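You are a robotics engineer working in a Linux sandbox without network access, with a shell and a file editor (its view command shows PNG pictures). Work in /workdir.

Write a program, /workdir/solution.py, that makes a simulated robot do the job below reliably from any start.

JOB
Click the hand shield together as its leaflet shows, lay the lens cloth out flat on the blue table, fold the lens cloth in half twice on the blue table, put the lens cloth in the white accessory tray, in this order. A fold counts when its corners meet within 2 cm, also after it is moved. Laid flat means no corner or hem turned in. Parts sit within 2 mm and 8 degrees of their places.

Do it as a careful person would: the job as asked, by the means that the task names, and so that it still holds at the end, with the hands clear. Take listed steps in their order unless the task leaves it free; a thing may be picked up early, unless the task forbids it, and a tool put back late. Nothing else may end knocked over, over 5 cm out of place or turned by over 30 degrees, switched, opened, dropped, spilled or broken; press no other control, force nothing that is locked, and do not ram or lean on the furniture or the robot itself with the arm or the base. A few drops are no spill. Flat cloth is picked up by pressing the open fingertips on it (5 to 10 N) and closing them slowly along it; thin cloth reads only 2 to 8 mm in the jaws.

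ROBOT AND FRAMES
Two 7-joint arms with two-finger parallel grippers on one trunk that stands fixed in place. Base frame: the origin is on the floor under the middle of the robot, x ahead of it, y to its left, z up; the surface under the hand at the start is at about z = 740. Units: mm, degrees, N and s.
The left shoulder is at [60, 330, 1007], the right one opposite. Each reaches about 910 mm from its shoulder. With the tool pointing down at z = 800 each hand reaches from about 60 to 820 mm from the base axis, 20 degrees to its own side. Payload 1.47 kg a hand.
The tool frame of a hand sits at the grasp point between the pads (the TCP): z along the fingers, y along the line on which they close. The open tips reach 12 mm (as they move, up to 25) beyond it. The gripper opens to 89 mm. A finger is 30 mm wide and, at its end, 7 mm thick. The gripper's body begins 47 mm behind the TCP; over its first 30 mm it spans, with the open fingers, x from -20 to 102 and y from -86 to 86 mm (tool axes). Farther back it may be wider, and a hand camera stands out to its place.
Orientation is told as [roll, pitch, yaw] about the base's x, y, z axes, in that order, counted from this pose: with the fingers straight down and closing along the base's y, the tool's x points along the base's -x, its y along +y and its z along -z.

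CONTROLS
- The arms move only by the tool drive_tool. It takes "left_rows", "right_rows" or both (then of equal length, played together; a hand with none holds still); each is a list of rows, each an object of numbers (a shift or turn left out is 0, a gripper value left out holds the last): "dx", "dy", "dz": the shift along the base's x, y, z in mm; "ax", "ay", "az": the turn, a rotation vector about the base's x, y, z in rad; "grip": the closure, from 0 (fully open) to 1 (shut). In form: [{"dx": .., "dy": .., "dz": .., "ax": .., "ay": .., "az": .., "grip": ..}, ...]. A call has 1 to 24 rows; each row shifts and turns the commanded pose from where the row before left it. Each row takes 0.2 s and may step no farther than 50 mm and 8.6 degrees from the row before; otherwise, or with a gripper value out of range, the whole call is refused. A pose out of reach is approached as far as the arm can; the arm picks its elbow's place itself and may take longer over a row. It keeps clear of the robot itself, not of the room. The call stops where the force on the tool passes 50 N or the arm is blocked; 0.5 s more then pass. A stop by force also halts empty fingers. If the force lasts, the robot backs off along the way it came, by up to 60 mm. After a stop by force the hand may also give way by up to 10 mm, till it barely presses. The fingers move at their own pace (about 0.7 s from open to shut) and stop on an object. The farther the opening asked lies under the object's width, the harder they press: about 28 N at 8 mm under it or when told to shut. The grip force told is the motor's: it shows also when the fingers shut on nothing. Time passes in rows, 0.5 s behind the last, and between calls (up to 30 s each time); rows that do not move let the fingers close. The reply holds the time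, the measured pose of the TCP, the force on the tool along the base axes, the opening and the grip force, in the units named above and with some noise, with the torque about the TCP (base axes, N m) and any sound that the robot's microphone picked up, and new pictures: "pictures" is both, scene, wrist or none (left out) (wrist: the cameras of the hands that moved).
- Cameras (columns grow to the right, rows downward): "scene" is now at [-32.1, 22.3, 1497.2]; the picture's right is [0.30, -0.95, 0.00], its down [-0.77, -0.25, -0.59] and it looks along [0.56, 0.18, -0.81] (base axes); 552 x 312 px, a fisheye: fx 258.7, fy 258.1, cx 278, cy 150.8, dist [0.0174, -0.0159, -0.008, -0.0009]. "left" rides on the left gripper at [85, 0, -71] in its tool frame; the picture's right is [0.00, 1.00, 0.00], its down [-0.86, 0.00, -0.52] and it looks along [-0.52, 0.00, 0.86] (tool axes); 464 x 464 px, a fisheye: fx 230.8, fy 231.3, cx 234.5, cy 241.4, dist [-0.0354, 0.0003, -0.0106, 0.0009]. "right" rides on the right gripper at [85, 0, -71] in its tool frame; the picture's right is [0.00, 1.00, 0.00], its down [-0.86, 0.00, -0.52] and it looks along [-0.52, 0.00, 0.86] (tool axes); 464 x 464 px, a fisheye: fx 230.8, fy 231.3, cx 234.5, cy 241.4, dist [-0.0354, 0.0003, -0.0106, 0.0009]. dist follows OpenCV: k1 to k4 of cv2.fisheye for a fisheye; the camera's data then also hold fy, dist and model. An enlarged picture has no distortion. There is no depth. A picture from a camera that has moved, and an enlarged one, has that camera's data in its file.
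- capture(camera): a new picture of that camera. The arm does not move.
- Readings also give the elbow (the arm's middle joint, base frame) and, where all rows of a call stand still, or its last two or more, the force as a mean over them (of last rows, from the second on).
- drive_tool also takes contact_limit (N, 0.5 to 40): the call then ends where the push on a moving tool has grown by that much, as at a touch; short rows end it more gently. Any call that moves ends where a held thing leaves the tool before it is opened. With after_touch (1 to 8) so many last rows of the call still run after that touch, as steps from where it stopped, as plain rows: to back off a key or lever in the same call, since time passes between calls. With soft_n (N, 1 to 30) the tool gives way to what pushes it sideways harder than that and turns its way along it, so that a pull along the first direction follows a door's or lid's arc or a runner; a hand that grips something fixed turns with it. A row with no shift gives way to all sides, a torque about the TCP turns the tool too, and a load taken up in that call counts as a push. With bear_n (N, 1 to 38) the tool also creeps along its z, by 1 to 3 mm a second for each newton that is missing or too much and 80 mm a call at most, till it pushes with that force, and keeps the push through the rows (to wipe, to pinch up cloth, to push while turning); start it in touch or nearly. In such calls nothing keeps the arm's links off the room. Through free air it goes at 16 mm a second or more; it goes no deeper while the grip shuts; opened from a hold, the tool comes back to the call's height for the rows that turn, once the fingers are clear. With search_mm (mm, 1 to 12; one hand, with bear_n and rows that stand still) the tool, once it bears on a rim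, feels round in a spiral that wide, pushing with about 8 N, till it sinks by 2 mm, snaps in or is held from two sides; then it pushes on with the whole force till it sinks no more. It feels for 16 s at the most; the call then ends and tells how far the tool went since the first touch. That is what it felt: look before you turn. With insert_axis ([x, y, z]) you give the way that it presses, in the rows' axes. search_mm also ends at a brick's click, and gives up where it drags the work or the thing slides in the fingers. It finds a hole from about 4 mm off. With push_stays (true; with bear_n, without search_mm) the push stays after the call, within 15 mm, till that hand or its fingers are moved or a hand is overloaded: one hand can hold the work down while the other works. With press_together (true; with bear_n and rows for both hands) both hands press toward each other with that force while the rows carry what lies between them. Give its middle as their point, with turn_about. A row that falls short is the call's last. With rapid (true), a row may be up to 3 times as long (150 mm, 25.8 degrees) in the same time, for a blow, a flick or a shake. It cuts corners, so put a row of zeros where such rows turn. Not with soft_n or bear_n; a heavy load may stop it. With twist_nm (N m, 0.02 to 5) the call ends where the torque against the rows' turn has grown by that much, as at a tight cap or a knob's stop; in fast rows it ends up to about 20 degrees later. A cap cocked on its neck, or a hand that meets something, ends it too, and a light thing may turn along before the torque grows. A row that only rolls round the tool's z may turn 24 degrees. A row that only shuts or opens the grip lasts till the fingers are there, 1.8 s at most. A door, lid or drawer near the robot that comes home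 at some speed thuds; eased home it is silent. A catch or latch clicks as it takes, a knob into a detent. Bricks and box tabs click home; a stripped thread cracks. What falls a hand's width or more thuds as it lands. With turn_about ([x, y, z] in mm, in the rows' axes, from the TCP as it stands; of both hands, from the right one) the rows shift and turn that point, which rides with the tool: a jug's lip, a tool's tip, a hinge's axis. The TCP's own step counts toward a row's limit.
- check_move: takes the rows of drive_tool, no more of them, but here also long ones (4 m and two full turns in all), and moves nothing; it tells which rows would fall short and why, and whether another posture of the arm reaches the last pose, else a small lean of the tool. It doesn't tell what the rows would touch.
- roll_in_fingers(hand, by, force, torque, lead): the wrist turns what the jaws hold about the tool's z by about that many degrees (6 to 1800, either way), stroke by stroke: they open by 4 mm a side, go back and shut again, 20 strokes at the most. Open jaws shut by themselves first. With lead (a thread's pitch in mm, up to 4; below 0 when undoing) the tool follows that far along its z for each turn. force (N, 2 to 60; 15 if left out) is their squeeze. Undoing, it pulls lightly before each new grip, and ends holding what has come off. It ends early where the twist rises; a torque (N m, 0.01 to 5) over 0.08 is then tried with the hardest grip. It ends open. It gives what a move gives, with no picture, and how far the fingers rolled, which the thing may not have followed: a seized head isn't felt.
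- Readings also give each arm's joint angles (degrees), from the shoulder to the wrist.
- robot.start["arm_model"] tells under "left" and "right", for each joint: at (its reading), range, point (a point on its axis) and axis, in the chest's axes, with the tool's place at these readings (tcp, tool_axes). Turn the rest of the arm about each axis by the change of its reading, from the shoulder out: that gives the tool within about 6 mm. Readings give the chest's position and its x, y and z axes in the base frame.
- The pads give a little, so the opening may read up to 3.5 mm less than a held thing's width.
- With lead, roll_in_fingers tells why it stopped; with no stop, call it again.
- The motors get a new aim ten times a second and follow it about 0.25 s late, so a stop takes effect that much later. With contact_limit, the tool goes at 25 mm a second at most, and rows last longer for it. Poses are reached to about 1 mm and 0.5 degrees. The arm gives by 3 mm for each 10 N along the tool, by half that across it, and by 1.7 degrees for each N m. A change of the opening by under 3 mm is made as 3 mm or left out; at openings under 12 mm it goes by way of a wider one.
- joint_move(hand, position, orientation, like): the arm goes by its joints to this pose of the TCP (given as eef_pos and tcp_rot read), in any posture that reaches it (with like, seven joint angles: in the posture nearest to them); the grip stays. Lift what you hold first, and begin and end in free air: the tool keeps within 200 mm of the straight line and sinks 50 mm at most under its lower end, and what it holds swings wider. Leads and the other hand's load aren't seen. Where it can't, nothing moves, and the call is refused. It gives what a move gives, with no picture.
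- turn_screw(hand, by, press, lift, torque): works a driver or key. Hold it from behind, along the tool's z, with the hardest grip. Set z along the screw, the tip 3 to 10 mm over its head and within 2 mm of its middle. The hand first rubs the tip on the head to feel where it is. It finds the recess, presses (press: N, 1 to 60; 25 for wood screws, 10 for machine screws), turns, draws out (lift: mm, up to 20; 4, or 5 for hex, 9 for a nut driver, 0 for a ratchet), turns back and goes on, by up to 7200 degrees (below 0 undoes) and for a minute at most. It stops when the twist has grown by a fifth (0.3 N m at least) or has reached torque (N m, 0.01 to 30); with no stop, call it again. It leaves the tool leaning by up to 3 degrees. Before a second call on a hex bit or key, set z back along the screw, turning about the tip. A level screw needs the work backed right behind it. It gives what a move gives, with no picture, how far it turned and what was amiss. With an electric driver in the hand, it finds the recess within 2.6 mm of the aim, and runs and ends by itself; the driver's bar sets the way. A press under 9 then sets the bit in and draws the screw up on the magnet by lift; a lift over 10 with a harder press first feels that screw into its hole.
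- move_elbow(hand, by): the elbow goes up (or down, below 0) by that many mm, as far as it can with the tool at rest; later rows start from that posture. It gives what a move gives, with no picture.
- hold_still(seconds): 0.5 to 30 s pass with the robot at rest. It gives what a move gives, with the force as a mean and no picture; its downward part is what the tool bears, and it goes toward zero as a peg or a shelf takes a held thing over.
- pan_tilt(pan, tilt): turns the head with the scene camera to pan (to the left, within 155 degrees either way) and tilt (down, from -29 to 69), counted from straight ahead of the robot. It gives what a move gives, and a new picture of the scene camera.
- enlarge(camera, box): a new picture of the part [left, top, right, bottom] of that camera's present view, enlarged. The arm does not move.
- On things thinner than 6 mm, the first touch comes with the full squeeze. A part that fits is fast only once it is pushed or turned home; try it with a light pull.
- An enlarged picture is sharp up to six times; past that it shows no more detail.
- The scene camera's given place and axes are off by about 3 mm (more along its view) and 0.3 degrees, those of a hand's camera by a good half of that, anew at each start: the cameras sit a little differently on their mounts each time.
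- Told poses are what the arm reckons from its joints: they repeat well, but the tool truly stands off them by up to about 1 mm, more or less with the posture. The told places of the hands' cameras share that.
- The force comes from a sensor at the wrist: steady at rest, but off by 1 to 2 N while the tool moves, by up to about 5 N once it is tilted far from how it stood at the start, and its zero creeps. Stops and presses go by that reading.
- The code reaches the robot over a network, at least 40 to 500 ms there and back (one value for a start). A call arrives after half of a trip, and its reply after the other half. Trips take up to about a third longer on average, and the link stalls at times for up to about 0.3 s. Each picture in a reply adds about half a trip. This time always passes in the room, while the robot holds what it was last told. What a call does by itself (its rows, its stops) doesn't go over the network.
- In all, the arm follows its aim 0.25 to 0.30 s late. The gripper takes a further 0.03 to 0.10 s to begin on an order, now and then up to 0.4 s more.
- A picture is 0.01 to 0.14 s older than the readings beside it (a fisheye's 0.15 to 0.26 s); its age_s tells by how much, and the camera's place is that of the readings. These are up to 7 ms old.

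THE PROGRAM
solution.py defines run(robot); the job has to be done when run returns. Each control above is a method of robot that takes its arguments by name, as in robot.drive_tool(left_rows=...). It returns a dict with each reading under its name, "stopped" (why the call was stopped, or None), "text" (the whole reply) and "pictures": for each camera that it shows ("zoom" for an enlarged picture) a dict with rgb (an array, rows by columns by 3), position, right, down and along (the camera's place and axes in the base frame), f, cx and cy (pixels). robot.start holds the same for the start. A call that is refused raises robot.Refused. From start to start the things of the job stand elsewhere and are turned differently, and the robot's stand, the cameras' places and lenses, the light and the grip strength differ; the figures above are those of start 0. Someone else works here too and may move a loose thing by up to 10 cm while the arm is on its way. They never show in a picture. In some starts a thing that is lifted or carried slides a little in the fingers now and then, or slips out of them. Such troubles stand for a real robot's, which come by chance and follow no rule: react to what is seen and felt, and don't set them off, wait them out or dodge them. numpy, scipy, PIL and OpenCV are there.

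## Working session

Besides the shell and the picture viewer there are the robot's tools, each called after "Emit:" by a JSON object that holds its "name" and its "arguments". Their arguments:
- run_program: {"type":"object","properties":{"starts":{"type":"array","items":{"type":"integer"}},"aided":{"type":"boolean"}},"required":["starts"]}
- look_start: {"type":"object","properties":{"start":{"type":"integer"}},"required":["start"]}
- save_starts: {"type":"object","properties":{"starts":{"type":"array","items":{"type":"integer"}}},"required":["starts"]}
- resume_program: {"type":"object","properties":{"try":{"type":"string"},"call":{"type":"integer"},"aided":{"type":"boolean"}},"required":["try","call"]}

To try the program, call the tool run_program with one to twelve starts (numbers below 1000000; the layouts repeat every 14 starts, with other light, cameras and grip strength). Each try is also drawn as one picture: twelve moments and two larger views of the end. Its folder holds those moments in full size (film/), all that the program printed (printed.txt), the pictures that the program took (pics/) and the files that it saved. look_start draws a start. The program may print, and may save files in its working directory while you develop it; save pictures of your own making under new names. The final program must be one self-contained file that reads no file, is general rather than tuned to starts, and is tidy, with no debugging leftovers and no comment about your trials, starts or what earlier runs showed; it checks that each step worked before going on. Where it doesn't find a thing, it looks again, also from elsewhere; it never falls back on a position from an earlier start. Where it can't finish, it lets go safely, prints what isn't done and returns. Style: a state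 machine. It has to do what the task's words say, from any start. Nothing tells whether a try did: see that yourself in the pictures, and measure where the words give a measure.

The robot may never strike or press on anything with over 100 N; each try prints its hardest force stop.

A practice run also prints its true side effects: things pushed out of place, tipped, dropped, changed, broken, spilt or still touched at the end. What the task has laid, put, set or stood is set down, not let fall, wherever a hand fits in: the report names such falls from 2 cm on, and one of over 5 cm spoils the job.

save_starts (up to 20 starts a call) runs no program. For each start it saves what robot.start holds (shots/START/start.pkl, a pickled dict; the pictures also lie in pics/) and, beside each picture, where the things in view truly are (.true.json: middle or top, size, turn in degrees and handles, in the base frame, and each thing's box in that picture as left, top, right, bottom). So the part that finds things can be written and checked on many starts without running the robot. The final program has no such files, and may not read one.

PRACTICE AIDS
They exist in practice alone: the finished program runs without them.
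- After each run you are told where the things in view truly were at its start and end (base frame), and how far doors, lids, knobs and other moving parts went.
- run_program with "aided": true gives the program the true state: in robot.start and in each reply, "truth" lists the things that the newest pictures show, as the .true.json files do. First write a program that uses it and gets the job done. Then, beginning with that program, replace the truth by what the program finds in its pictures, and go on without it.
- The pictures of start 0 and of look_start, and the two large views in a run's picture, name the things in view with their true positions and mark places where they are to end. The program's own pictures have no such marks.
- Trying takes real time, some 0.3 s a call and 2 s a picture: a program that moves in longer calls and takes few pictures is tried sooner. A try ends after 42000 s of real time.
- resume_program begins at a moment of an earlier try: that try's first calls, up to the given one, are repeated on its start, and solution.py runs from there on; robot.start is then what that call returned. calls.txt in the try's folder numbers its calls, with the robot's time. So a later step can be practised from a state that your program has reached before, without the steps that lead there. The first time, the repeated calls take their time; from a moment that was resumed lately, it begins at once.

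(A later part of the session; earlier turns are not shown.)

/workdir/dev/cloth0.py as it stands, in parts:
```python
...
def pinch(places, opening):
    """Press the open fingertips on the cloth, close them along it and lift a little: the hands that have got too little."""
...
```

```bash
cd /workdir/dev; cat top.py; cat dbg.py; cat e25.py; cat e24.py
```

```text
# ---------------------------------------------------------------- the job

SHIELD_STATES = "PREPARE SURVEY_BOARD FIND_PART STAND_GRIP_UP PICK_PART LINE_UP SEAT_PART CHECK_PART CLEAR_HANDS".split()
CLOTH_STATES = "JUDGE_CLOTH SPREAD_CLOTH LAY_BACK TURN_CLOTH SLIDE_CLOTH FOLD_ONCE FOLD_AGAIN STOW_CLOTH FREE_CLOTH".split()
State = Enum("State", SHIELD_STATES + ["MAKE_ROOM"] + CLOTH_STATES + ["RETURN_TRAY", "WITHDRAW", "DONE"])
CLOTH_STEPS = ("lay the lens cloth out flat", "fold it in half", "fold it in half again", "put it in the tray")
PATIENCE = 2600.0


class Job:
    """The state machine. Each state is the method of its name, which gives the next state or raises a Trouble."""

    def __init__(self, robot):
        self.rig = Rig(robot)
        self.shield = self.tray = self.cloth = None
        self.troubles = Counter()
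        self.tries = self.rounds = self.slides = self.cloth_steps = 0
        self.passes, self.open_corner = [], None

    def run(self):
        state = State.PREPARE
        while state is not State.DONE:
            try:
                state = getattr(self, state.name.lower())()
            except (Trouble, self.rig.robot.Refused) as trouble:
                print(f"{state.name}: {trouble}")
                self.troubles[state] += 1
                state = self.recover(state)
        undone = self.undone()
        print("Not done: " + "; ".join(undone) if undone else "The job is done.")

    def recover(self, state):
        """The state that follows a trouble."""
        if state.name in SHIELD_STATES:
            if self.troubles.total() > 30:
                return State.WITHDRAW
            if state is State.PREPARE:
                return state
            again = state in (State.LINE_UP, State.SEAT_PART) and self.shield.holding and not self.rig.snapped
            return State.LINE_UP if again and self.tries < 3 else State.CLEAR_HANDS
        if state.name in CLOTH_STATES:
            lost = max(self.troubles[State.JUDGE_CLOTH], self.troubles[State.FREE_CLOTH]) > 5
            return State.RETURN_TRAY if lost else State.FREE_CLOTH
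        if self.troubles[state] < 3:
            return state
        return {State.MAKE_ROOM: State.RETURN_TRAY, State.RETURN_TRAY: State.WITHDRAW, State.WITHDRAW: State.DONE}[state]

    def undone(self):
        steps = [f"put in the {part.model.name}" for part in (self.shield.todo if self.shield else PARTS)]
        steps += CLOTH_STEPS[self.cloth_steps:]
        if self.tray and self.tray.home and not self.tray.stands_at(self.tray.home):
            steps.append("put the tray back")
        return steps

    # ---- the hand shield

    def prepare(self):
        for arm in self.rig.arms:
            calibrate(arm)
        self.shield = Shield(self.rig)
        self.shield.helper.park()
        return State.SURVEY_BOARD

    def survey_board(self):
        if self.troubles.total() >= 22:
            return State.WITHDRAW
        self.shield.survey()
        self.shield.check()
        return self.next_part()

    def next_part(self):
        return State.FIND_PART if self.shield.todo else State.MAKE_ROOM

    def find_part(self):
        self.shield.find()
        return State.STAND_GRIP_UP if self.shield.part.model is GRIP and self.shield.found.tilt > 45 else State.PICK_PART

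    def stand_grip_up(self):
        self.shield.stand_up()
        return State.SURVEY_BOARD

    def pick_part(self):
        self.tries = 0
        return State.SEAT_PART if self.shield.pick() else State.LINE_UP

    def line_up(self):
        tries, self.tries = self.tries, 3
        if not self.shield.size_up():
            raise Trouble("the part has slid in the fingers")
        self.shield.line_up()
        self.tries = tries + 1
        self.shield.enter()
        return State.SEAT_PART

    def seat_part(self):
        self.shield.seat()
        return State.CHECK_PART

    def check_part(self):
        if not self.shield.check():
            raise Trouble("the part does not sit in its place")
        return self.next_part()

    def clear_hands(self):
        shield = self.shield
        for arm in (shield.arm, shield.helper):
            if arm.loaded and not self.rig.snapped and not (arm is shield.arm and shield.helper.loaded):
                shield.put_back(arm)
            elif arm.position[2] < 1000:
                shield.let_go(arm)
            if arm is shield.helper or shield.helper.loaded:
                arm.park()
        return State.SURVEY_BOARD

    # ---- the lens cloth

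    def make_room(self):
        rig = self.rig
        rig.right.park()
        if self.cloth is None:
            zone = Zone(rig.left, self.shield.outline)
            self.tray = Tray(rig, zone)
            self.cloth = Cloth(rig, zone, self.tray)
        self.tray.slide_to(self.tray.aside)
        return State.JUDGE_CLOTH

    def judge_cloth(self):
        """Look at the cloth and choose what brings it nearer to lying flat."""
        cloth, self.cloth_steps = self.cloth, 0
        if self.rig.last["t"] > PATIENCE:
            return State.RETURN_TRAY
        cloth.survey()
        cloth.slack = min(len(self.passes), 4)
        self.troubles[State.JUDGE_CLOTH] = self.troubles[State.FREE_CLOTH] = 0
        if cloth.spread_out and not cloth.placed and self.slides < 4:
            return State.SLIDE_CLOTH
        self.slides = 0
        if cloth.flat:
            self.cloth_steps = 1
            return State.FOLD_ONCE
        if not cloth.spread_out or len(self.passes) >= 6:
            return State.SPREAD_CLOTH
        laid = [State.LAY_BACK] * (1 if cloth.side_turned_in else 2)
        return State.TURN_CLOTH if self.passes[-len(laid):] == laid else State.LAY_BACK

    def spread_cloth(self):
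        toward, self.open_corner = self.open_corner, None
        self.rounds, self.passes = self.rounds + 1, []
        self.cloth.trail(self.rounds % 2 == 0, toward)
        self.cloth.take_tail()
        self.cloth.take_next_corner()
        self.cloth.spread()
        return State.JUDGE_CLOTH

    def lay_back(self):
        self.passes.append(State.LAY_BACK)
        self.cloth.lay_back(dab=self.passes[-2:] == 2 * [State.LAY_BACK])
        return State.JUDGE_CLOTH

    def turn_cloth(self):
        self.passes.append(State.TURN_CLOTH)
        self.cloth.turn_round()
        return State.JUDGE_CLOTH

    def slide_cloth(self):
        self.slides += 1
        self.cloth.slide()
        return State.JUDGE_CLOTH

    def fold_once(self):
        self.passes = []
        self.cloth.fold_once()
        self.open_corner = 135
        self.cloth.survey()
        if not self.cloth.halved:
            raise Trouble("the halves do not lie on each other")
        self.cloth_steps = 2
        return State.FOLD_AGAIN

    def fold_again(self):
        self.cloth.fold_again()
        self.tray.slide_to(self.tray.aside)
        self.cloth.survey()
        if not self.cloth.quartered:
            raise Trouble("the quarters do not lie on each other")
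        self.cloth_steps = 3
        return State.STOW_CLOTH

    def stow_cloth(self):
        self.cloth.stow()
        self.open_corner = -45
        if not self.cloth.stowed:
            raise Trouble("the cloth does not lie folded in the tray")
        self.cloth_steps = 4
        return State.RETURN_TRAY

    def free_cloth(self):
        self.cloth.set_down()
        return State.JUDGE_CLOTH

    def return_tray(self):
        if self.tray and self.tray.home:
            self.tray.slide_to(self.tray.home)
        return State.WITHDRAW

    def withdraw(self):
        for arm in self.rig.arms:
            if arm.position[2] < TABLE + 120:
                arm.drive(arm.rows(opening=min(arm.opening + 12, 88)) + arm.rows(arm.aim + 90 * UP))
            arm.park()
        return State.DONE


def run(robot):
    Job(robot).run()
# ---- development only
import os, pickle
def log(*a):
    with open('log.txt', 'a') as f: print(*a, file=f)
def keep(name, obj):
    pickle.dump(obj, open(name + '.pkl', 'wb'))
def truth(o, name):
    for t in o.get('truth') or []:
        if t['name'] == name: return t
_note = Rig.note
def _n(self, r):
    _note(self, r)
    s = 't%.1f' % r.get('t', -1)
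    for a in self.arms:
        k = np.r_[a.position * 8, a.opening, a.axes.ravel() * 50, a.force]
        if np.abs(getattr(a, '_k', 1e9) - k).max() > 1.5:
            a._k = k
            s += f" {a.name[0]} {a.reading('eef_pos')} {a.reading('tcp_rot')} F{a.reading('wrist_force')} T{a.reading('torque')} w{a.opening}/{a.reading('grasp_force')} J{[int(j) for j in a.reading('joint angles')]}".replace(', ', ',')
    known = ('t:', 'left_', 'right_', 'chest', 'head', 'pictures', 'left joints', 'right joints', 'stops so')
    extra = [l for l in r.get('text', '').split('\n') if not l.startswith(known)]
    log(s, str(r.get('stopped') or '')[:70], ' | '.join(l[:200] for l in extra if l != r.get('stopped')))
    return r
Rig.note = _n
SEEN = {'n': 0, 'truth': None}
def _cap(self, camera):
    r = self.robot.capture(camera=camera); SEEN['truth'] = r.get('truth'); return r['pictures'][camera]
def _enl(self, camera, box):
    r = self.robot.enlarge(camera=camera, box=box); SEEN['truth'] = r.get('truth'); return r['pictures']['zoom']
Rig.capture, Rig.enlarge = _cap, _enl
_look = Arm.look
def _l(self, points=None):
    import inspect
    pic = _look(self, points); SEEN['n'] += 1
    names = [f.function for f in inspect.stack()[1:3]]; tag = '%03d_%s' % (SEEN['n'], names[1] if names[0] in ('look_down', 'see', 'look_over') else names[0])
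    keep('p_' + tag, (pic, self.position, self.axes, self.opening, SEEN['truth']))
    log('  pic', tag, *[f"{t['name'].split()[1]}{t['centre']}y{t['yaw']}t{t['tilt']}".replace('.0', '').replace(', ', ',') for t in SEEN['truth'] or [] if any(k in t['name'] for k in ('glass', 'shield'))] if LOG_PARTS else [cloth_line(SEEN['truth'])])
    return pic
Arm.look = _l
LOG_PARTS = True
_fit = Model.fit
def _f(self, pic, pose, free=(0, 1, 5), reaches=(8, 4, 2, 1.5), front=np.inf):
    import inspect
    p, s = _fit(self, pic, pose, free, reaches, front)
    if inspect.stack()[1].function != 'locate':
        d = pose.inverse() @ p; log('    fit', self.name, np.round(p.origin, 1), 'yaw %.1f' % p.yaw, 'moved', np.round(d.origin, 2), np.round(np.degrees(rotvec(d.axes)), 1), 'share %.2f' % s)
    return p, s
Model.fit = _f
_loc = Model.locate
def _lc(self, pic, *guess):
    p, s = _loc(self, pic, *guess); log('    locate', self.name, np.round(p(self.size * UP / 2), 1), 'yaw %.1f tilt %.1f share %.2f' % (p.yaw, p.tilt, s)); return p, s
Model.locate = _lc
def cloth_line(T):
    t = next((t for t in T or [] if t['name'] == 'lens cloth'), None)
    if not t: return ''
    k = np.array(t['own_corners']); k = (k - np.r_[SEEN.get('o', (0, 0)), 740]).round().astype(int)
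    D = lambda i, j: length(k[i] - k[j])
    return 'cloth %s top %d open %.2f pairs %d %d | %d %d all %d' % (str(k.tolist()).replace(', ', ','), t['top_z'] - 740, t['lies_open'], D(0, 1), D(2, 3), D(1, 2), D(3, 0), max(D(i, j) for i in range(4) for j in range(i)))
def ct(rig, tag):
    log('  ct', tag, cloth_line(rig.last.get('truth')))
def peek(rig, tag, xy, h=150):
    pic = SEEN.get('scene') or rig.capture('scene'); SEEN['scene'] = pic
    rig.enlarge('scene', box_round(pic, np.r_[square(xy, 180, TABLE), square(xy, 160, TABLE + h)])); log('  peek', tag, cloth_line(SEEN['truth']))
import traceback
def _wrap_method(cls, name, after=None):
    f = getattr(cls, name)
    def g(self, *a, **k):
        r = f(self, *a, **k); after(self, r, *a, **k); return r
    setattr(cls, name, g)
def _shape_line(self, r):
    s = '  shape t%.0f area %.2f' % (self.rig.last['t'], self.shape.area / SIDE ** 2)
    if self.corners is not None:
        s += ' rect %s size %s misfit %s' % (str(np.round(self.corners - self.zone.origin).astype(int).tolist()).replace(', ', ','), np.round(measures(self.corners)), np.round(self.shape.misfit(self.corners)))
    log(s)
_wrap_method(Cloth, 'survey', _shape_line)
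_wrap_method(Cloth, 'stretch', lambda s, r: log('  stretch', round(s.span), round(r)))
for _m in ('trail', 'comb', 'hang', 'stow'):
    _wrap_method(Cloth, _m, (lambda m: lambda s, r, *a, **k: ct(s.rig, m))(_m))
def _zone(self, r, *a):
    SEEN['o'] = self.origin; log('zone', self.origin)
_wrap_method(Zone, '__init__', _zone)
_pinch, _hem, _rub, _shut = pinch, hem_near, rub, shut
def pinch(places, opening):
    r = _pinch(places, opening); log('  pinch', opening, *['%s%s=%.1f/%.0f' % (a.name[0], np.round(p[:2] - SEEN.get('o', 0)).astype(int), a.opening, a.reading('grasp_force')) for a, p in places.items()]); return r
def shut(arms):
    t = arms[0].rig.last['t']; _shut(arms); log('  shut %.1fs' % (arms[0].rig.last['t'] - t), *['%s=%.1f/%.0f' % (a.name[0], a.opening, a.reading('grasp_force')) for a in arms])
def hem_near(pic, p, w):
    r = _hem(pic, p, w); log('  hem moved %.1f' % ((r - p) @ w)); return r
def rub(arm, place, opening, shift, spin=0.0):
    log('  rub', np.round(place[:2] - SEEN['o']), np.round(shift), round(spin)); return _rub(arm, place, opening, shift, spin)
def _state(name):
    f = getattr(Job, name)
    def g(self):
        global LOG_PARTS
        LOG_PARTS = name.upper() in SHIELD_STATES
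        log('==', name.upper(), 't%.0f' % self.rig.last['t'])
        try: return f(self)
        except (Trouble, self.rig.robot.Refused) as e:
            log('!!', str(e)[:150]); raise
        except Exception as e:
            log('!! CRASH', traceback.format_exc()); raise Trouble('crash')
    setattr(Job, name, g)
for _s in State:
    if _s is not State.DONE: _state(_s.name.lower())
def corner_shot(cloth, k, off):
    L, c = cloth.left, cloth.corners[k]; axes = tool(270)
    L.travel(at(c + off, TABLE + 150) - axes @ CAMERA_IN_TOOL, axes); L.look(square(c - 0.25 * np.array(off), 38, TABLE))
_cal = calibrate
def calibrate(arm):
    _cal(arm); log('calib', arm.name, np.round(arm.eye - CAMERA_IN_TOOL, 1), np.round(arm.gains, 2))
CAP = 930
import json, random
def true_k(rig):
    t = truth(rig.last, 'lens cloth')
    return None if not t else np.array(t['own_corners'], float)
def note_k(job, tag, **more):
    rig = job.rig; rig.drive({rig.left: STILL[:1]}); k = true_k(rig)
    if k is None: return
    k = k[job.ids] - np.r_[job.cloth.zone.origin, 740]; c = job.cloth.corners
    rec = dict(tag=tag, t=rig.last['t'], pic=SEEN['n'], k=k.tolist(), rect=None if c is None else (c - job.cloth.zone.origin).tolist(),
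               misfit=None if c is None else [float(m) for m in job.cloth.shape.misfit(c)], **more)
    with open('fold.jsonl', 'a') as f: print(json.dumps(rec), file=f)
    log('  K', tag, k.round().astype(int).tolist(), 'all %.0f' % max(length(a - b) for a in k for b in k), more)
class Trial(Job):
    def fold_once(self):
        rig, cloth = self.rig, self.cloth
        rig.drive({rig.left: STILL[:1]}); k = true_k(rig); c = k[:, :2].mean(0)
        self.ids = [int(np.argmax((k[:, :2] - c) @ heading(a))) for a in (-135, 135, -45, 45)]  # top near, top far, low near, low far
        note_k(self, 'flat')
        try: return Job.fold_once(self)
        finally: note_k(self, 'strip', ok=bool(cloth.halved))
    def fold_again(self):
        rig, cloth = self.rig, self.cloth
        def hang(way, v):
            cloth.both([cloth.lifted(25)], 80); rig.drive({rig.left: STILL})
            rig.left.look(square(tip_of(rig.left)[:2] + [0, 5], 60, TABLE + 15)); note_k(self, 'lifted', w=[a.opening for a in (rig.right, rig.left)], g=[a.reading('grasp_force') for a in (rig.right, rig.left)])
            cloth.both([cloth.lifted(-15)], 80)
            del cloth.hang
            r = cloth.hang(way, v); note_k(self, 'hung', w=[a.opening for a in (rig.right, rig.left)]); return r
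        cloth.hang = hang
        try: r = Job.fold_again(self)
        finally:
            cloth.__dict__.pop('hang', None); note_k(self, 'packet', ok=bool(cloth.quartered))
        corner_shot(cloth, 1, (-50, 50)); corner_shot(cloth, 3, (10, 70))
        return r
    def stow_cloth(self):
        cloth = self.cloth; how = random.Random(os.getcwd() + str(self.rig.last['t'])).choice([(27, 46), (19, 32)])
        cloth.stow = lambda: Cloth.stow(cloth, *how)
        try: Job.stow_cloth(self)
        finally: note_k(self, 'stowed', how=how, ok=self.cloth_steps == 4)
        corner_shot(cloth, 3, (20, 20))
        return State.JUDGE_CLOTH if self.rig.last['t'] < CAP - 260 else State.RETURN_TRAY
    def spread_cloth(self):
        if self.rig.last['t'] > CAP - 170: return State.RETURN_TRAY
        return Job.spread_cloth(self)
def run(robot):
    global PATIENCE
    PATIENCE = CAP
    Trial(robot).run()
CAP = 680
import json, random
def true_k(rig):
    t = truth(rig.last, 'lens cloth')
    return None if not t else np.array(t['own_corners'], float)
class ClothOnly(Job):
    def next_part(self): return State.MAKE_ROOM
    def survey_board(self):
        self.shield.survey(); return State.MAKE_ROOM
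    def fold_once(self):
        log('== FOLD_ONCE t%.0f' % self.rig.last['t'])
        rig, cloth = self.rig, self.cloth; self.passes = []
        rig.drive({rig.left: STILL[:1]}); k = true_k(rig); c = k[:, :2].mean(0)
        self.ids = [int(np.argmax((k[:, :2] - c) @ heading(a))) for a in (-135, 135, -45, 45)]  # top near, top far, low near, low far
        cloth.fold_once(); cloth.survey(); rig.drive({rig.left: STILL[:1]}); k = true_k(rig)[self.ids]
        log('  fold1 top-low near', k[0] - k[2], 'far', k[1] - k[3], 'halved', cloth.halved)
        if cloth.corners is None or cloth.shape.area > 0.62 * SIDE ** 2 or measures(cloth.corners)[0] < 270: raise Trouble('no strip')
        corner_shot(cloth, 1, (-50, 50)); corner_shot(cloth, 2, (50, 50))
        return State.FOLD_AGAIN
    def fold_again(self):
        log('== FOLD_AGAIN t%.0f' % self.rig.last['t'])
        try: return self.trials()
        except Trouble as e:
            log('!!', e); raise
        except Exception:
            log('!! CRASH', traceback.format_exc()); raise Trouble('crash')
    def trials(self):
        rig, cloth = self.rig, self.cloth; R, L = rig.right, rig.left
        rnd = random.Random(os.getcwd() + str(rig.last['t']))
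        for cells in (15, 12, 9):
            if cells < 15: cloth.survey()
            if cloth.corners is None: raise Trouble('no strip')
            a, b = cloth.shape.middles(cloth.corners); C = cloth.corners; fwd = unit(C[3] - C[0]); line = -across(fwd); way = bearing(line)
            back = cells * 16.55 - measures(C)[0] / 2
            a, b = a - back * fwd, b - back * fwd
            a, b = [cloth.shape.outline[np.argmin(np.linalg.norm(cloth.shape.outline - p, axis=1))] @ line * line + p @ fwd * fwd for p in (a, b)]
            p = dict(cells=cells, method=rnd.choice(['sim', 'tent', 'tent', 'tent', 'tent', 'cross', 'notch']), way=way, a=a.tolist(), b=b.tolist(), opening=40, inset=5, lean=-12, lift=0)
            if p['method'] == 'tent': p.update(lift=rnd.choice([15, 30, 45]), inset=rnd.choice([5, 5, 18, 30]), lean=rnd.choice([-12, -3]), opening=rnd.choice([40, 40, 45]))
            p['inO'] = max(14, cloth.zone(0, 60)[1] - a[1])
            pr = footing(R, a + p['inO'] * line, way + 180, 47)
            if p['method'] == 'cross': follow({L: [shifted(footing(L, b, way + 180, 3), dz=130)]}, opening=40)
            else: follow({R: [shifted(pr, dz=110)], L: [shifted(footing(L, b, way + 180, 3), dz=130)]}, opening=40)
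            def look():
                follow({L: [shifted(footing(L, b, way + 180, 3), dz=30)]}, opening=40); L.drive(STILL[:1])
                with suppress(Trouble): return hems(L.look(square(b, 30, TABLE)), b, line)
                return b, -1
            hem, p['bare'] = look(); p['K0'] = true_k(rig)[self.ids].tolist()
            if length(hem - b) < 9: b = hem
            if p['method'] == 'cross':
                pl = stance(at(b - 30 * line, TABLE), way + 90); p['close'] = rnd.choice([14, 22])
                follow({L: [shifted(pl, dz=40)]}, opening=44); settle({L: pl}, 44); press([L], 8)
                L.drive([{'grip': grip_for(44 - p['close'])}, {}]); L.move(L.aim + 30 * UP); p['bare2'] = look()[1]
                follow({R: [shifted(pr, dz=110)]}, opening=40)
            if p['method'] == 'notch':
                pinch({L: footing(L, b - 8 * line, way + 180, -12)}, 36); p['w_notch'] = L.opening
                L.move(L.aim + at(-14 * line, -4), speed=50); L.move(opening=40); L.move(L.aim + 30 * UP); p['bare2'] = look()[1]
            pl = footing(L, b - p['inset'] * line, way + 180, p['lean']); rig.drive({L: STILL[:1]}); p['K1'] = true_k(rig)[self.ids].tolist()
            if p['method'] == 'tent':
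                follow({L: [shifted(pl, dz=35)]}, opening=p['opening'])
                pinch({R: pr}, 40); h = p['lift']; reach = length(b - a) - p['inO']
                R.drive(R.rows(R.aim + at((reach - math.sqrt(reach ** 2 - (h + 16) ** 2)) * line, h - 8), speed=80) + STILL[:1]); p['K2'] = true_k(rig)[self.ids].tolist()
                L.look(square(b - 25 * line, 50, TABLE))
                pinch({L: pl}, p['opening'])
            else: pinch({R: pr, L: pl}, 40)
            p['w'] = [R.opening, L.opening]
            with suppress(Slip):
                follow({R: [shifted(pr, dz=35)], L: [shifted(pl, dz=35)]}, 80); rig.drive({R: STILL, L: STILL})
            p.update(K3=true_k(rig)[self.ids].tolist(), w3=[R.opening, L.opening], g3=[R.reading('grasp_force'), L.reading('grasp_force')], tipL=tip_of(L).tolist(), tipR=tip_of(R).tolist())
            L.look(square(b - 10 * line, 60, TABLE + 15))
            with open('pinch.jsonl', 'a') as f: print(json.dumps(p), file=f)
            log('  trial', cells, p['method'], p['w3'])
            if cells > 9:
                with suppress(Slip):
                    follow({R: [shifted(pr, dz=4)], L: [shifted(pl, dz=4)]}, 80); press([R, L], 6)
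                rig.drive({arm: [{'grip': grip_for(50)}, {}] for arm in (R, L)}, bear_n=6, insert_axis=[0, 0, -1])
                rig.drive({arm: arm.rows(arm.aim + 60 * UP) for arm in (R, L)}); cloth.clear_right()
        follow({R: [shifted(pr, dz=12)], L: [shifted(pl, dz=12)]}, 80)
        grip = cloth.hang(way, 55); log('  jaws', R.opening, L.opening)
        cloth.both([cloth.crease(grip, 130, 55, 26), cloth.crease(grip, 178, 55, 11)], 110)
        let_go(rig.arms); cloth.clear_right(); cloth.survey(); rig.drive({L: STILL[:1]})
        log('  fold2', (true_k(rig)[self.ids] - np.r_[cloth.zone.origin, 740]).round().tolist())
        return State.JUDGE_CLOTH
def run(robot):
    global PATIENCE
    PATIENCE = CAP - 90
    ClothOnly(robot).run()
```

```bash
cd /workdir/runs; ls -d 04[01]_* | head -30; for d in 040_* 041_*; do grep -h "  K " $d/log.txt | sed "s/^/$d/" ; done | grep -v " flat " | cut -c1-220
```

```text
040_start124
040_start125
040_start126
040_start127
040_start128
040_start129
040_start130
040_start131
040_start132
040_start133
040_start134
040_start135
041_start136
041_start137
041_start138
041_start139
041_start140
041_start141
041_start142
041_start143
041_start144
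041_start145
041_start146
041_start147
041_start144  K strip [[-4, 172, 2], [290, 212, 5], [-5, 174, 1], [289, 207, 1]] all 297 {'ok': True}
041_start144  K lifted [[18, 177, 3], [260, 216, 6], [19, 178, 2], [261, 210, 1]] all 245 {'w': [2.0, 3.3], 'g': [3.8, 27.6]}
041_start144  K hung [[-24, 163, -56], [-6, 174, -56], [-18, 169, -59], [-17, 164, -61]] all 21 {'w': [2.0, 3.3]}
041_start144  K packet [[49, 172, 3], [55, 173, 1], [50, 175, 2], [51, 166, 1]] all 9 {'ok': True}
041_start144  K stowed [[57, 173, 3], [58, 174, 1], [53, 176, 2], [53, 166, 1]] all 10 {'how': (19, 32), 'ok': False}
041_start145  K strip [[-2, 174, 9], [288, 210, 8], [-11, 173, 1], [283, 207, 2]] all 301 {'ok': True}
041_start145  K lifted [[28, 185, 7], [255, 218, 9], [18, 186, 1], [271, 203, 2]] all 254 {'w': [2.1, 2.1], 'g': [4.8, 28.6]}
041_start145  K hung [[-28, 181, -38], [-5, 187, -42], [-64, 38, -114], [-25, 7, -112]] all 194 {'w': [2.1, 2.1]}
041_start145  K packet [[65, 180, 7], [66, 186, 1], [-15, 26, 0], [-1, 3, 1]] all 195 {'ok': False}
041_start145  K strip [[0, 172, 1], [286, 209, 2], [-5, 169, 1], [289, 210, 1]] all 297 {'ok': True}
041_start145  K lifted [[22, 174, 1], [267, 201, 1], [16, 167, 2], [280, 196, 1]] all 266 {'w': [2.7, 2.4], 'g': [3.3, 3.8]}
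041_start145  K hung [[-37, 166, -50], [-18, 158, -58], [-39, 53, -107], [-18, 141, -75]] all 127 {'w': [2.7, 2.4]}
041_start145  K packet [[60, 179, 4], [58, 169, 9], [-4, 76, 5], [37, 149, 12]] all 121 {'ok': False}
041_start146  K strip [[-4, 174, 2], [285, 215, 1], [-11, 168, 2], [281, 212, 1]] all 300 {'ok': True}
041_start146  K lifted [[17, 173, 2], [257, 216, 1], [11, 168, 2], [269, 207, 1]] all 261 {'w': [1.8, 2.1], 'g': [28.2, 27.8]}
041_start146  K hung [[-24, 160, -53], [-22, 164, -54], [-34, 98, -92], [-30, -2, -101]] all 173 {'w': [1.8, 2.1]}
041_start146  K packet [[50, 170, 3], [58, 179, 5], [15, 120, 1], [-5, 2, 15]] all 188 {'ok': False}
041_start146  K strip [[-8, 170, 1], [283, 212, 5], [-18, 160, 0], [274, 209, 1]] all 305 {'ok': True}
041_start146  K lifted [[21, 179, 1], [245, 219, 7], [6, 170, 1], [251, 212, 1]] all 249 {'w': [1.8, 3.5], 'g': [28.2, 8.9]}
041_start146  K hung [[-23, 174, -42], [-15, 177, -53], [-25, 168, -62], [-23, 160, -61]] all 24 {'w': [1.8, 3.5]}
041_start146  K packet [[62, 181, 2], [49, 171, 1], [44, 171, 1], [46, 161, 2]] all 26 {'ok': True}
041_start146  K stowed [[203, 453, 8], [222, 460, 5], [222, 460, 8], [223, 467, 7]] all 24 {'how': (27, 46), 'ok': True}
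041_start147  K strip [[8, 174, 18], [295, 209, 5], [3, 167, 1], [293, 196, 1]] all 295 {'ok': True}
041_start147  K lifted [[33, 178, 19], [270, 209, 7], [27, 172, 1], [271, 197, 1]] all 246 {'w': [3.2, 3.2], 'g': [4.0, 28.1]}
041_start147  K hung [[-38, 163, -49], [-5, 168, -59], [-23, 159, -59], [-12, 160, -60]] all 35 {'w': [3.2, 3.2]}
041_start147  K packet [[60, 169, 24], [61, 178, 1], [55, 169, 4], [55, 170, 3]] all 25 {'ok': True}
041_start147  K stowed [[163, 85, 23], [137, 89, 1], [157, 78, 5], [144, 81, 5]] all 34 {'how': (19, 32), 'ok': False}
```

```bash
cd /workdir/runs; python3 -c "import mujoco" 2>&1 | tail -1; cat > /tmp/p40.py <<'E'
import json,glob,numpy as np
for f in sorted(glob.glob('040_*/pinch.jsonl')):
    for l in open(f):
        p=json.loads(l); w=np.radians(p['way']); line=np.array([np.cos(w),np.sin(w)]); fwd=np.array([line[1],-line[0]])
        K0=np.array(p['K0'])[:,:2]
        def d(k):
            if k not in p: return ''
            D=np.array(p[k])[:,:2]-K0
            return k+' T%+3.0f%+4.0f L%+3.0f%+4.0f v%s'%(*(D@fwd),np.round(D@line).astype(int).tolist())
        off=(K0[:2]-K0[2:])
        print(f[9:12],p['cells'],p['method'],'o',p['opening'],'in',p['inset'],'ln',p['lean'],'lift',p['lift'],'w',p['w3'],'off u%s v%s'%(np.round(off@fwd).astype(int),np.round(off@line).astype(int)),d('K1') if p['method'] in('cross','notch') else '',d('K2'),d('K3'))
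E
python3 /tmp/p40.py
```

```text
125 15 sim o 40 in 5 ln -12 lift 0 w [2.4, 2.0] off u[2 3] v[0 2]   K3 T+28 -26 L+30 -23 v[-4, 5, 0, 4]
125 12 tent o 40 in 18 ln -3 lift 30 w [2.8, 3.6] off u[-4  1] v[0 3]  K2 T-11  -4 L-12  -3 v[-19, -11, -16, -10] K3 T+16 -18 L+16 -17 v[-7, -3, -6, -4]
125 9 tent o 45 in 18 ln -3 lift 15 w [4.4, 2.0] off u[-3  2] v[-1  2]  K2 T +2 -11 L +4 -10 v[-35, -4, -33, -4] K3 T+13 -31 L+11 -31 v[-32, 7, -33, 5]
126 15 tent o 45 in 5 ln -3 lift 15 w [1.9, 2.2] off u[ 5 -1] v[26 30]  K2 T-12 -11 L -4 -11 v[-22, -11, -23, -11] K3 T+30 -31 L-15 -20 v[-12, 1, -35, -7]
126 12 tent o 45 in 5 ln -3 lift 45 w [2.2, 3.0] off u[ 22 -11] v[44 39]  K2 T-12  +2 L +4 -10 v[-14, -42, -20, -39] K3 T+22 -25 L+27 -26 v[2, -20, -1, -27]
126 9 tent o 40 in 5 ln -3 lift 15 w [3.0, 1.9] off u[ 6 -5] v[43 37]  K2 T +2  +2 L +8  +2 v[-12, -11, -14, -9] K3 T +8 -20 L+11  -6 v[-7, 1, -12, -8]
127 15 sim o 40 in 5 ln -12 lift 0 w [1.6, 2.6] off u[10 13] v[11  2]   K3 T+22 -25 L+29 -26 v[-7, -2, 5, -2]
127 12 tent o 45 in 18 ln -3 lift 15 w [2.6, 2.9] off u[ 9 13] v[4 3]  K2 T-18 -11 L-14 -12 v[-25, -13, -33, -11] K3 T+29 -46 L+17 -36 v[-8, 12, -13, 4]
127 9 sim o 40 in 5 ln -12 lift 0 w [3.5, 1.6] off u[13  4] v[ 9 10]   K3 T +4 -29 L -1 -17 v[10, 0, 2, -14]
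129 15 cross o 40 in 5 ln -12 lift 0 w [2.7, 2.3] off u[5 1] v[1 0] K1 T +1  -5 L +3  -8 v[3, 4, 1, 4]  K3 T+36 -34 L +3 -27 v[-2, 3, -15, -8]
129 15 tent o 40 in 18 ln -12 lift 15 w [1.7, 2.3] off u[5 1] v[1 3]  K2 T-16 -17 L-14 -17 v[-20, -14, -14, -13] K3 T+20 -33 L-18 -25 v[-18, -2, -30, -10]
129 12 tent o 45 in 5 ln -3 lift 15 w [8.0, 2.1] off u[10 -6] v[ 9 11]  K2 T -2  -5 L -3  -6 v[-10, -15, -12, -15] K3 T+19 -26 L +1 -19 v[-6, 2, -18, -6]
129 9 cross o 40 in 5 ln -12 lift 0 w [1.7, 2.3] off u[ 15 -12] v[13 20] K1 T +0  +4 L +0  -5 v[2, 0, 2, 3]  K3 T +6 -30 L +6  -6 v[3, 9, 4, -13]
130 15 tent o 40 in 5 ln -12 lift 30 w [1.9, 3.1] off u[-1 -3] v[2 6]  K2 T-17 -17 L-10 -16 v[-22, -23, -11, -24] K3 T+23 -46 L+27 -35 v[-22, -1, -6, -8]
130 12 sim o 40 in 5 ln -12 lift 0 w [2.4, 2.9] off u[ -4 -14] v[-13  15]   K3 T+30  -4 L+25  -2 v[5, -10, -2, -10]
130 9 tent o 40 in 5 ln -12 lift 15 w [2.4, 2.9] off u[  0 -17] v[-6 15]  K2 T +2  -1 L +3  -1 v[-2, -22, -2, -15] K3 T+16 -33 L+18 -32 v[11, 2, 11, 10]
132 15 sim o 40 in 5 ln -12 lift 0 w [1.9, 1.9] off u[6 4] v[3 2]   K3 T+23 -29 L+27 -26 v[-3, 0, 0, 1]
132 12 tent o 40 in 30 ln -3 lift 15 w [1.9, 10.8] off u[1 1] v[3 3]  K2 T-12 -14 L-16 -11 v[-15, -9, -14, -8] K3 T +8 -30 L-12 -17 v[-14, 0, -23, -6]
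132 9 tent o 40 in 18 ln -3 lift 15 w [3.5, 2.4] off u[14 -7] v[12  7]  K2 T +1  -0 L +4  -4 v[-19, -10, -18, -8] K3 T+20  -6 L+18  -5 v[-16, -12, -13, -13]
133 15 tent o 40 in 18 ln -3 lift 45 w [1.5, 6.0] off u[-2 -3] v[3 5]  K2 T -6 -11 L -6  -9 v[-9, -13, -3, -13] K3 T+27 -36 L -9 -14 v[-1, 11, -5, -12]
133 12 tent o 40 in 30 ln -12 lift 30 w [2.4, 2.4] off u[ 12 -24] v[ 8 30]  K2 T -6  -5 L -4  -5 v[-10, -8, -8, -8] K3 T +8 -39 L+11 -34 v[-11, 4, -5, 8]
133 9 notch o 40 in 5 ln -12 lift 0 w [2.4, 2.4] off u[  5 -26] v[ 2 29] K1 T+16 -24 L+15  -6 v[11, 16, 11, 8]  K3 T+36 -61 L+34 -22 v[14, 25, 16, 1]
134 15 tent o 40 in 5 ln -12 lift 45 w [1.6, 10.5] off u[6 1] v[-3  5]  K2 T -8  -9 L -8  -8 v[-8, -10, -8, -8] K3 T+17 -30 L -7 -26 v[-18, 2, -14, 1]
134 12 notch o 40 in 5 ln -12 lift 0 w [2.3, 2.0] off u[18 -3] v[4 5] K1 T +3 -12 L -0  -3 v[1, 10, 5, 2]  K3 T+37 -32 L+17 -22 v[6, 8, 4, 2]
134 9 tent o 40 in 5 ln -3 lift 30 w [3.5, 0.0] off u[17 -4] v[0 4]  K2 T -3  +3 L -3  +0 v[-14, -22, -14, -20] K3 T -6  -7 L -5 -11 v[-24, -16, -27, -11]
```

```bash
cd /workdir; cat dev/e23.py | cut -c1-260; python3 - <<'E'
import json,glob
R=[json.loads(l) for f in sorted(glob.glob('runs/039_*/pinch.jsonl')) for l in open(f)]
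print(len(R)); print({k:(v if not isinstance(v,list) else '[..]') for k,v in R[0].items()})
E
```

```text
CAP = 600
import json, random
def true_corners(rig):
    t = truth(rig.last, 'lens cloth')
    if not t: return None
    k = np.array(t['own_corners'], float); c = k[:, :2].mean(0)
    return np.array([k[np.argmax((k[:, :2] - c) @ heading(a))] for a in (-135, 135, 45, -45)])
class ClothOnly(Job):
    def next_part(self): return State.MAKE_ROOM
    def survey_board(self):
        self.shield.survey(); return State.MAKE_ROOM
    def fold_once(self):
        self.passes = []; rig = self.rig; R, L = rig.right, rig.left
        rnd = random.Random(os.getcwd() + str(rig.last['t']))
        first = True
        while rig.last['t'] < CAP:
            rig.drive({L: STILL[:1]}); K = true_corners(rig)
            sides = [length(K[0] - K[3]), length(K[1] - K[2])]
            log('  flat?', np.round(sides), np.round([length(K[0] - K[1]), length(K[3] - K[2])]))
            if not first and min(sides) < 284: break
            a, b = (K[0] + K[3])[:2] / 2, (K[1] + K[2])[:2] / 2
            if not first and (not reaches(R, a + [0, 20]) or K[:, 0].min() < self.cloth.zone(5, 0)[0] or K[:, 1].min() < self.cloth.zone(0, 8)[1]): break
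            line, way = unit(b - a), bearing(b - a); fwd = across(line)
            force = rnd.choice([4, 8, 8, 16]); P = {}; places = {}
            for arm, base, sgn in ((R, a, 1), (L, b, -1)):
                p = P[arm] = dict(hand=arm.name, force=force, opening=rnd.choice([30, 35, 40, 45, 50, 58, 68]), roll=round(rnd.uniform(-1.3, 1.3), 2), delta=round(rnd.uniform(-9, 9), 1),
                         lean=30 if arm is R else rnd.choice([-12, -12, -25, 0.01, 8]), inset=rnd.choice([7, 14, 25]))
                place = footing(arm, base + p['delta'] * fwd + sgn * p['inset'] * line, way + 180, p['lean'])
                p['lean'] = round(float(place[4:] @ line), 1)
                place[4:] += p['roll'] * fwd; places[arm] = place
            if first: follow({arm: [shifted(pl, dz=110)] for arm, pl in places.items()})
            first = False
            rig.drive({arm: arm.rows(opening=P[arm]['opening']) for arm in P})
            follow({arm: [poised(pl, P[arm]['opening'], 14), poised(pl, P[arm]['opening'])] for arm, pl in places.items()})
            rig.drive({arm: [{}, {}, {}] for arm in P})
            for arm, p in P.items(): p['F0'], p['T0'] = arm.force.tolist(), arm.torque.tolist()
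            press([R, L], force, 4 * [{}])
            for arm, p in P.items(): p['F1'], p['T1'], p['pos1'], p['w1'] = arm.force.tolist(), arm.torque.tolist(), (arm.position + 24 * arm.axes[:, 2]).tolist(), arm.opening
            K1 = true_corners(rig); t0 = rig.last['t']
            with suppress(Slip):
                rig.drive({arm: [{"grip": 1.0}, {}] for arm in P})
                for arm, p in P.items(): p['w2'], p['F2'], p['T2'], p['dt'] = arm.opening, arm.force.tolist(), arm.torque.tolist(), rig.last['t'] - t0
                K2 = true_corners(rig)
                rig.drive({arm: arm.rows(arm.aim + 16 * UP, count=2) for arm in P})
            for arm in P: arm.sync()
            K3 = true_corners(rig)
            for arm, p in P.items(): p['w3'], p['g3'], p['pos3'] = arm.opening, arm.reading('grasp_force'), (arm.position + 24.7 * arm.axes[:, 2]).tolist()
            rig.drive({arm: arm.rows(arm.aim - 7 * UP, count=1) for arm in P})
            press([R, L], 8)
            extra = rnd.choice([6, 20])
            rig.drive({arm: [{'grip': grip_for(min(P[arm]['opening'] + extra, 86))}, {}] for arm in P}, bear_n=8, insert_axis=[0, 0, -1])
            rig.drive({arm: arm.rows(arm.aim + 20 * UP) for arm in P})
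            K4 = true_corners(rig)
            for arm, p in P.items():
                p.update(K=K.tolist(), K1=K1.tolist(), K2=K2.tolist(), K3=K3.tolist(), K4=K4.tolist(), way=way, extra=extra, t=t0)
                with open('pinch.jsonl', 'a') as f: print(json.dumps(p), file=f)
        rig.drive({arm: arm.rows(arm.aim + 60 * UP) for arm in rig.arms}); self.cloth.clear_right()
        return State.JUDGE_CLOTH
def run(robot):
    global PATIENCE
    PATIENCE = CAP - 40
    ClothOnly(robot).run()
60
{'hand': 'right', 'force': 4, 'opening': 68, 'roll': -1.2, 'delta': 4.6, 'lean': 47.0, 'inset': 25, 'F0': '[..]', 'T0': '[..]', 'F1': '[..]', 'T1': '[..]', 'pos1': '[..]', 'w1': 68.2, 'w2': 3.8, 'F2': '[..]', 'T2': '[..]', 'dt': 5.900000000000006, 'w3': 2.1, 'g3': 27.8, 'pos3': '[..]', 'K': '[..]', 'K1': '[..]', 'K2': '[..]', 'K3': '[..]', 'K4': '[..]', 'way': 92.991830745969, 'extra': 6, 't': 210.5}
```

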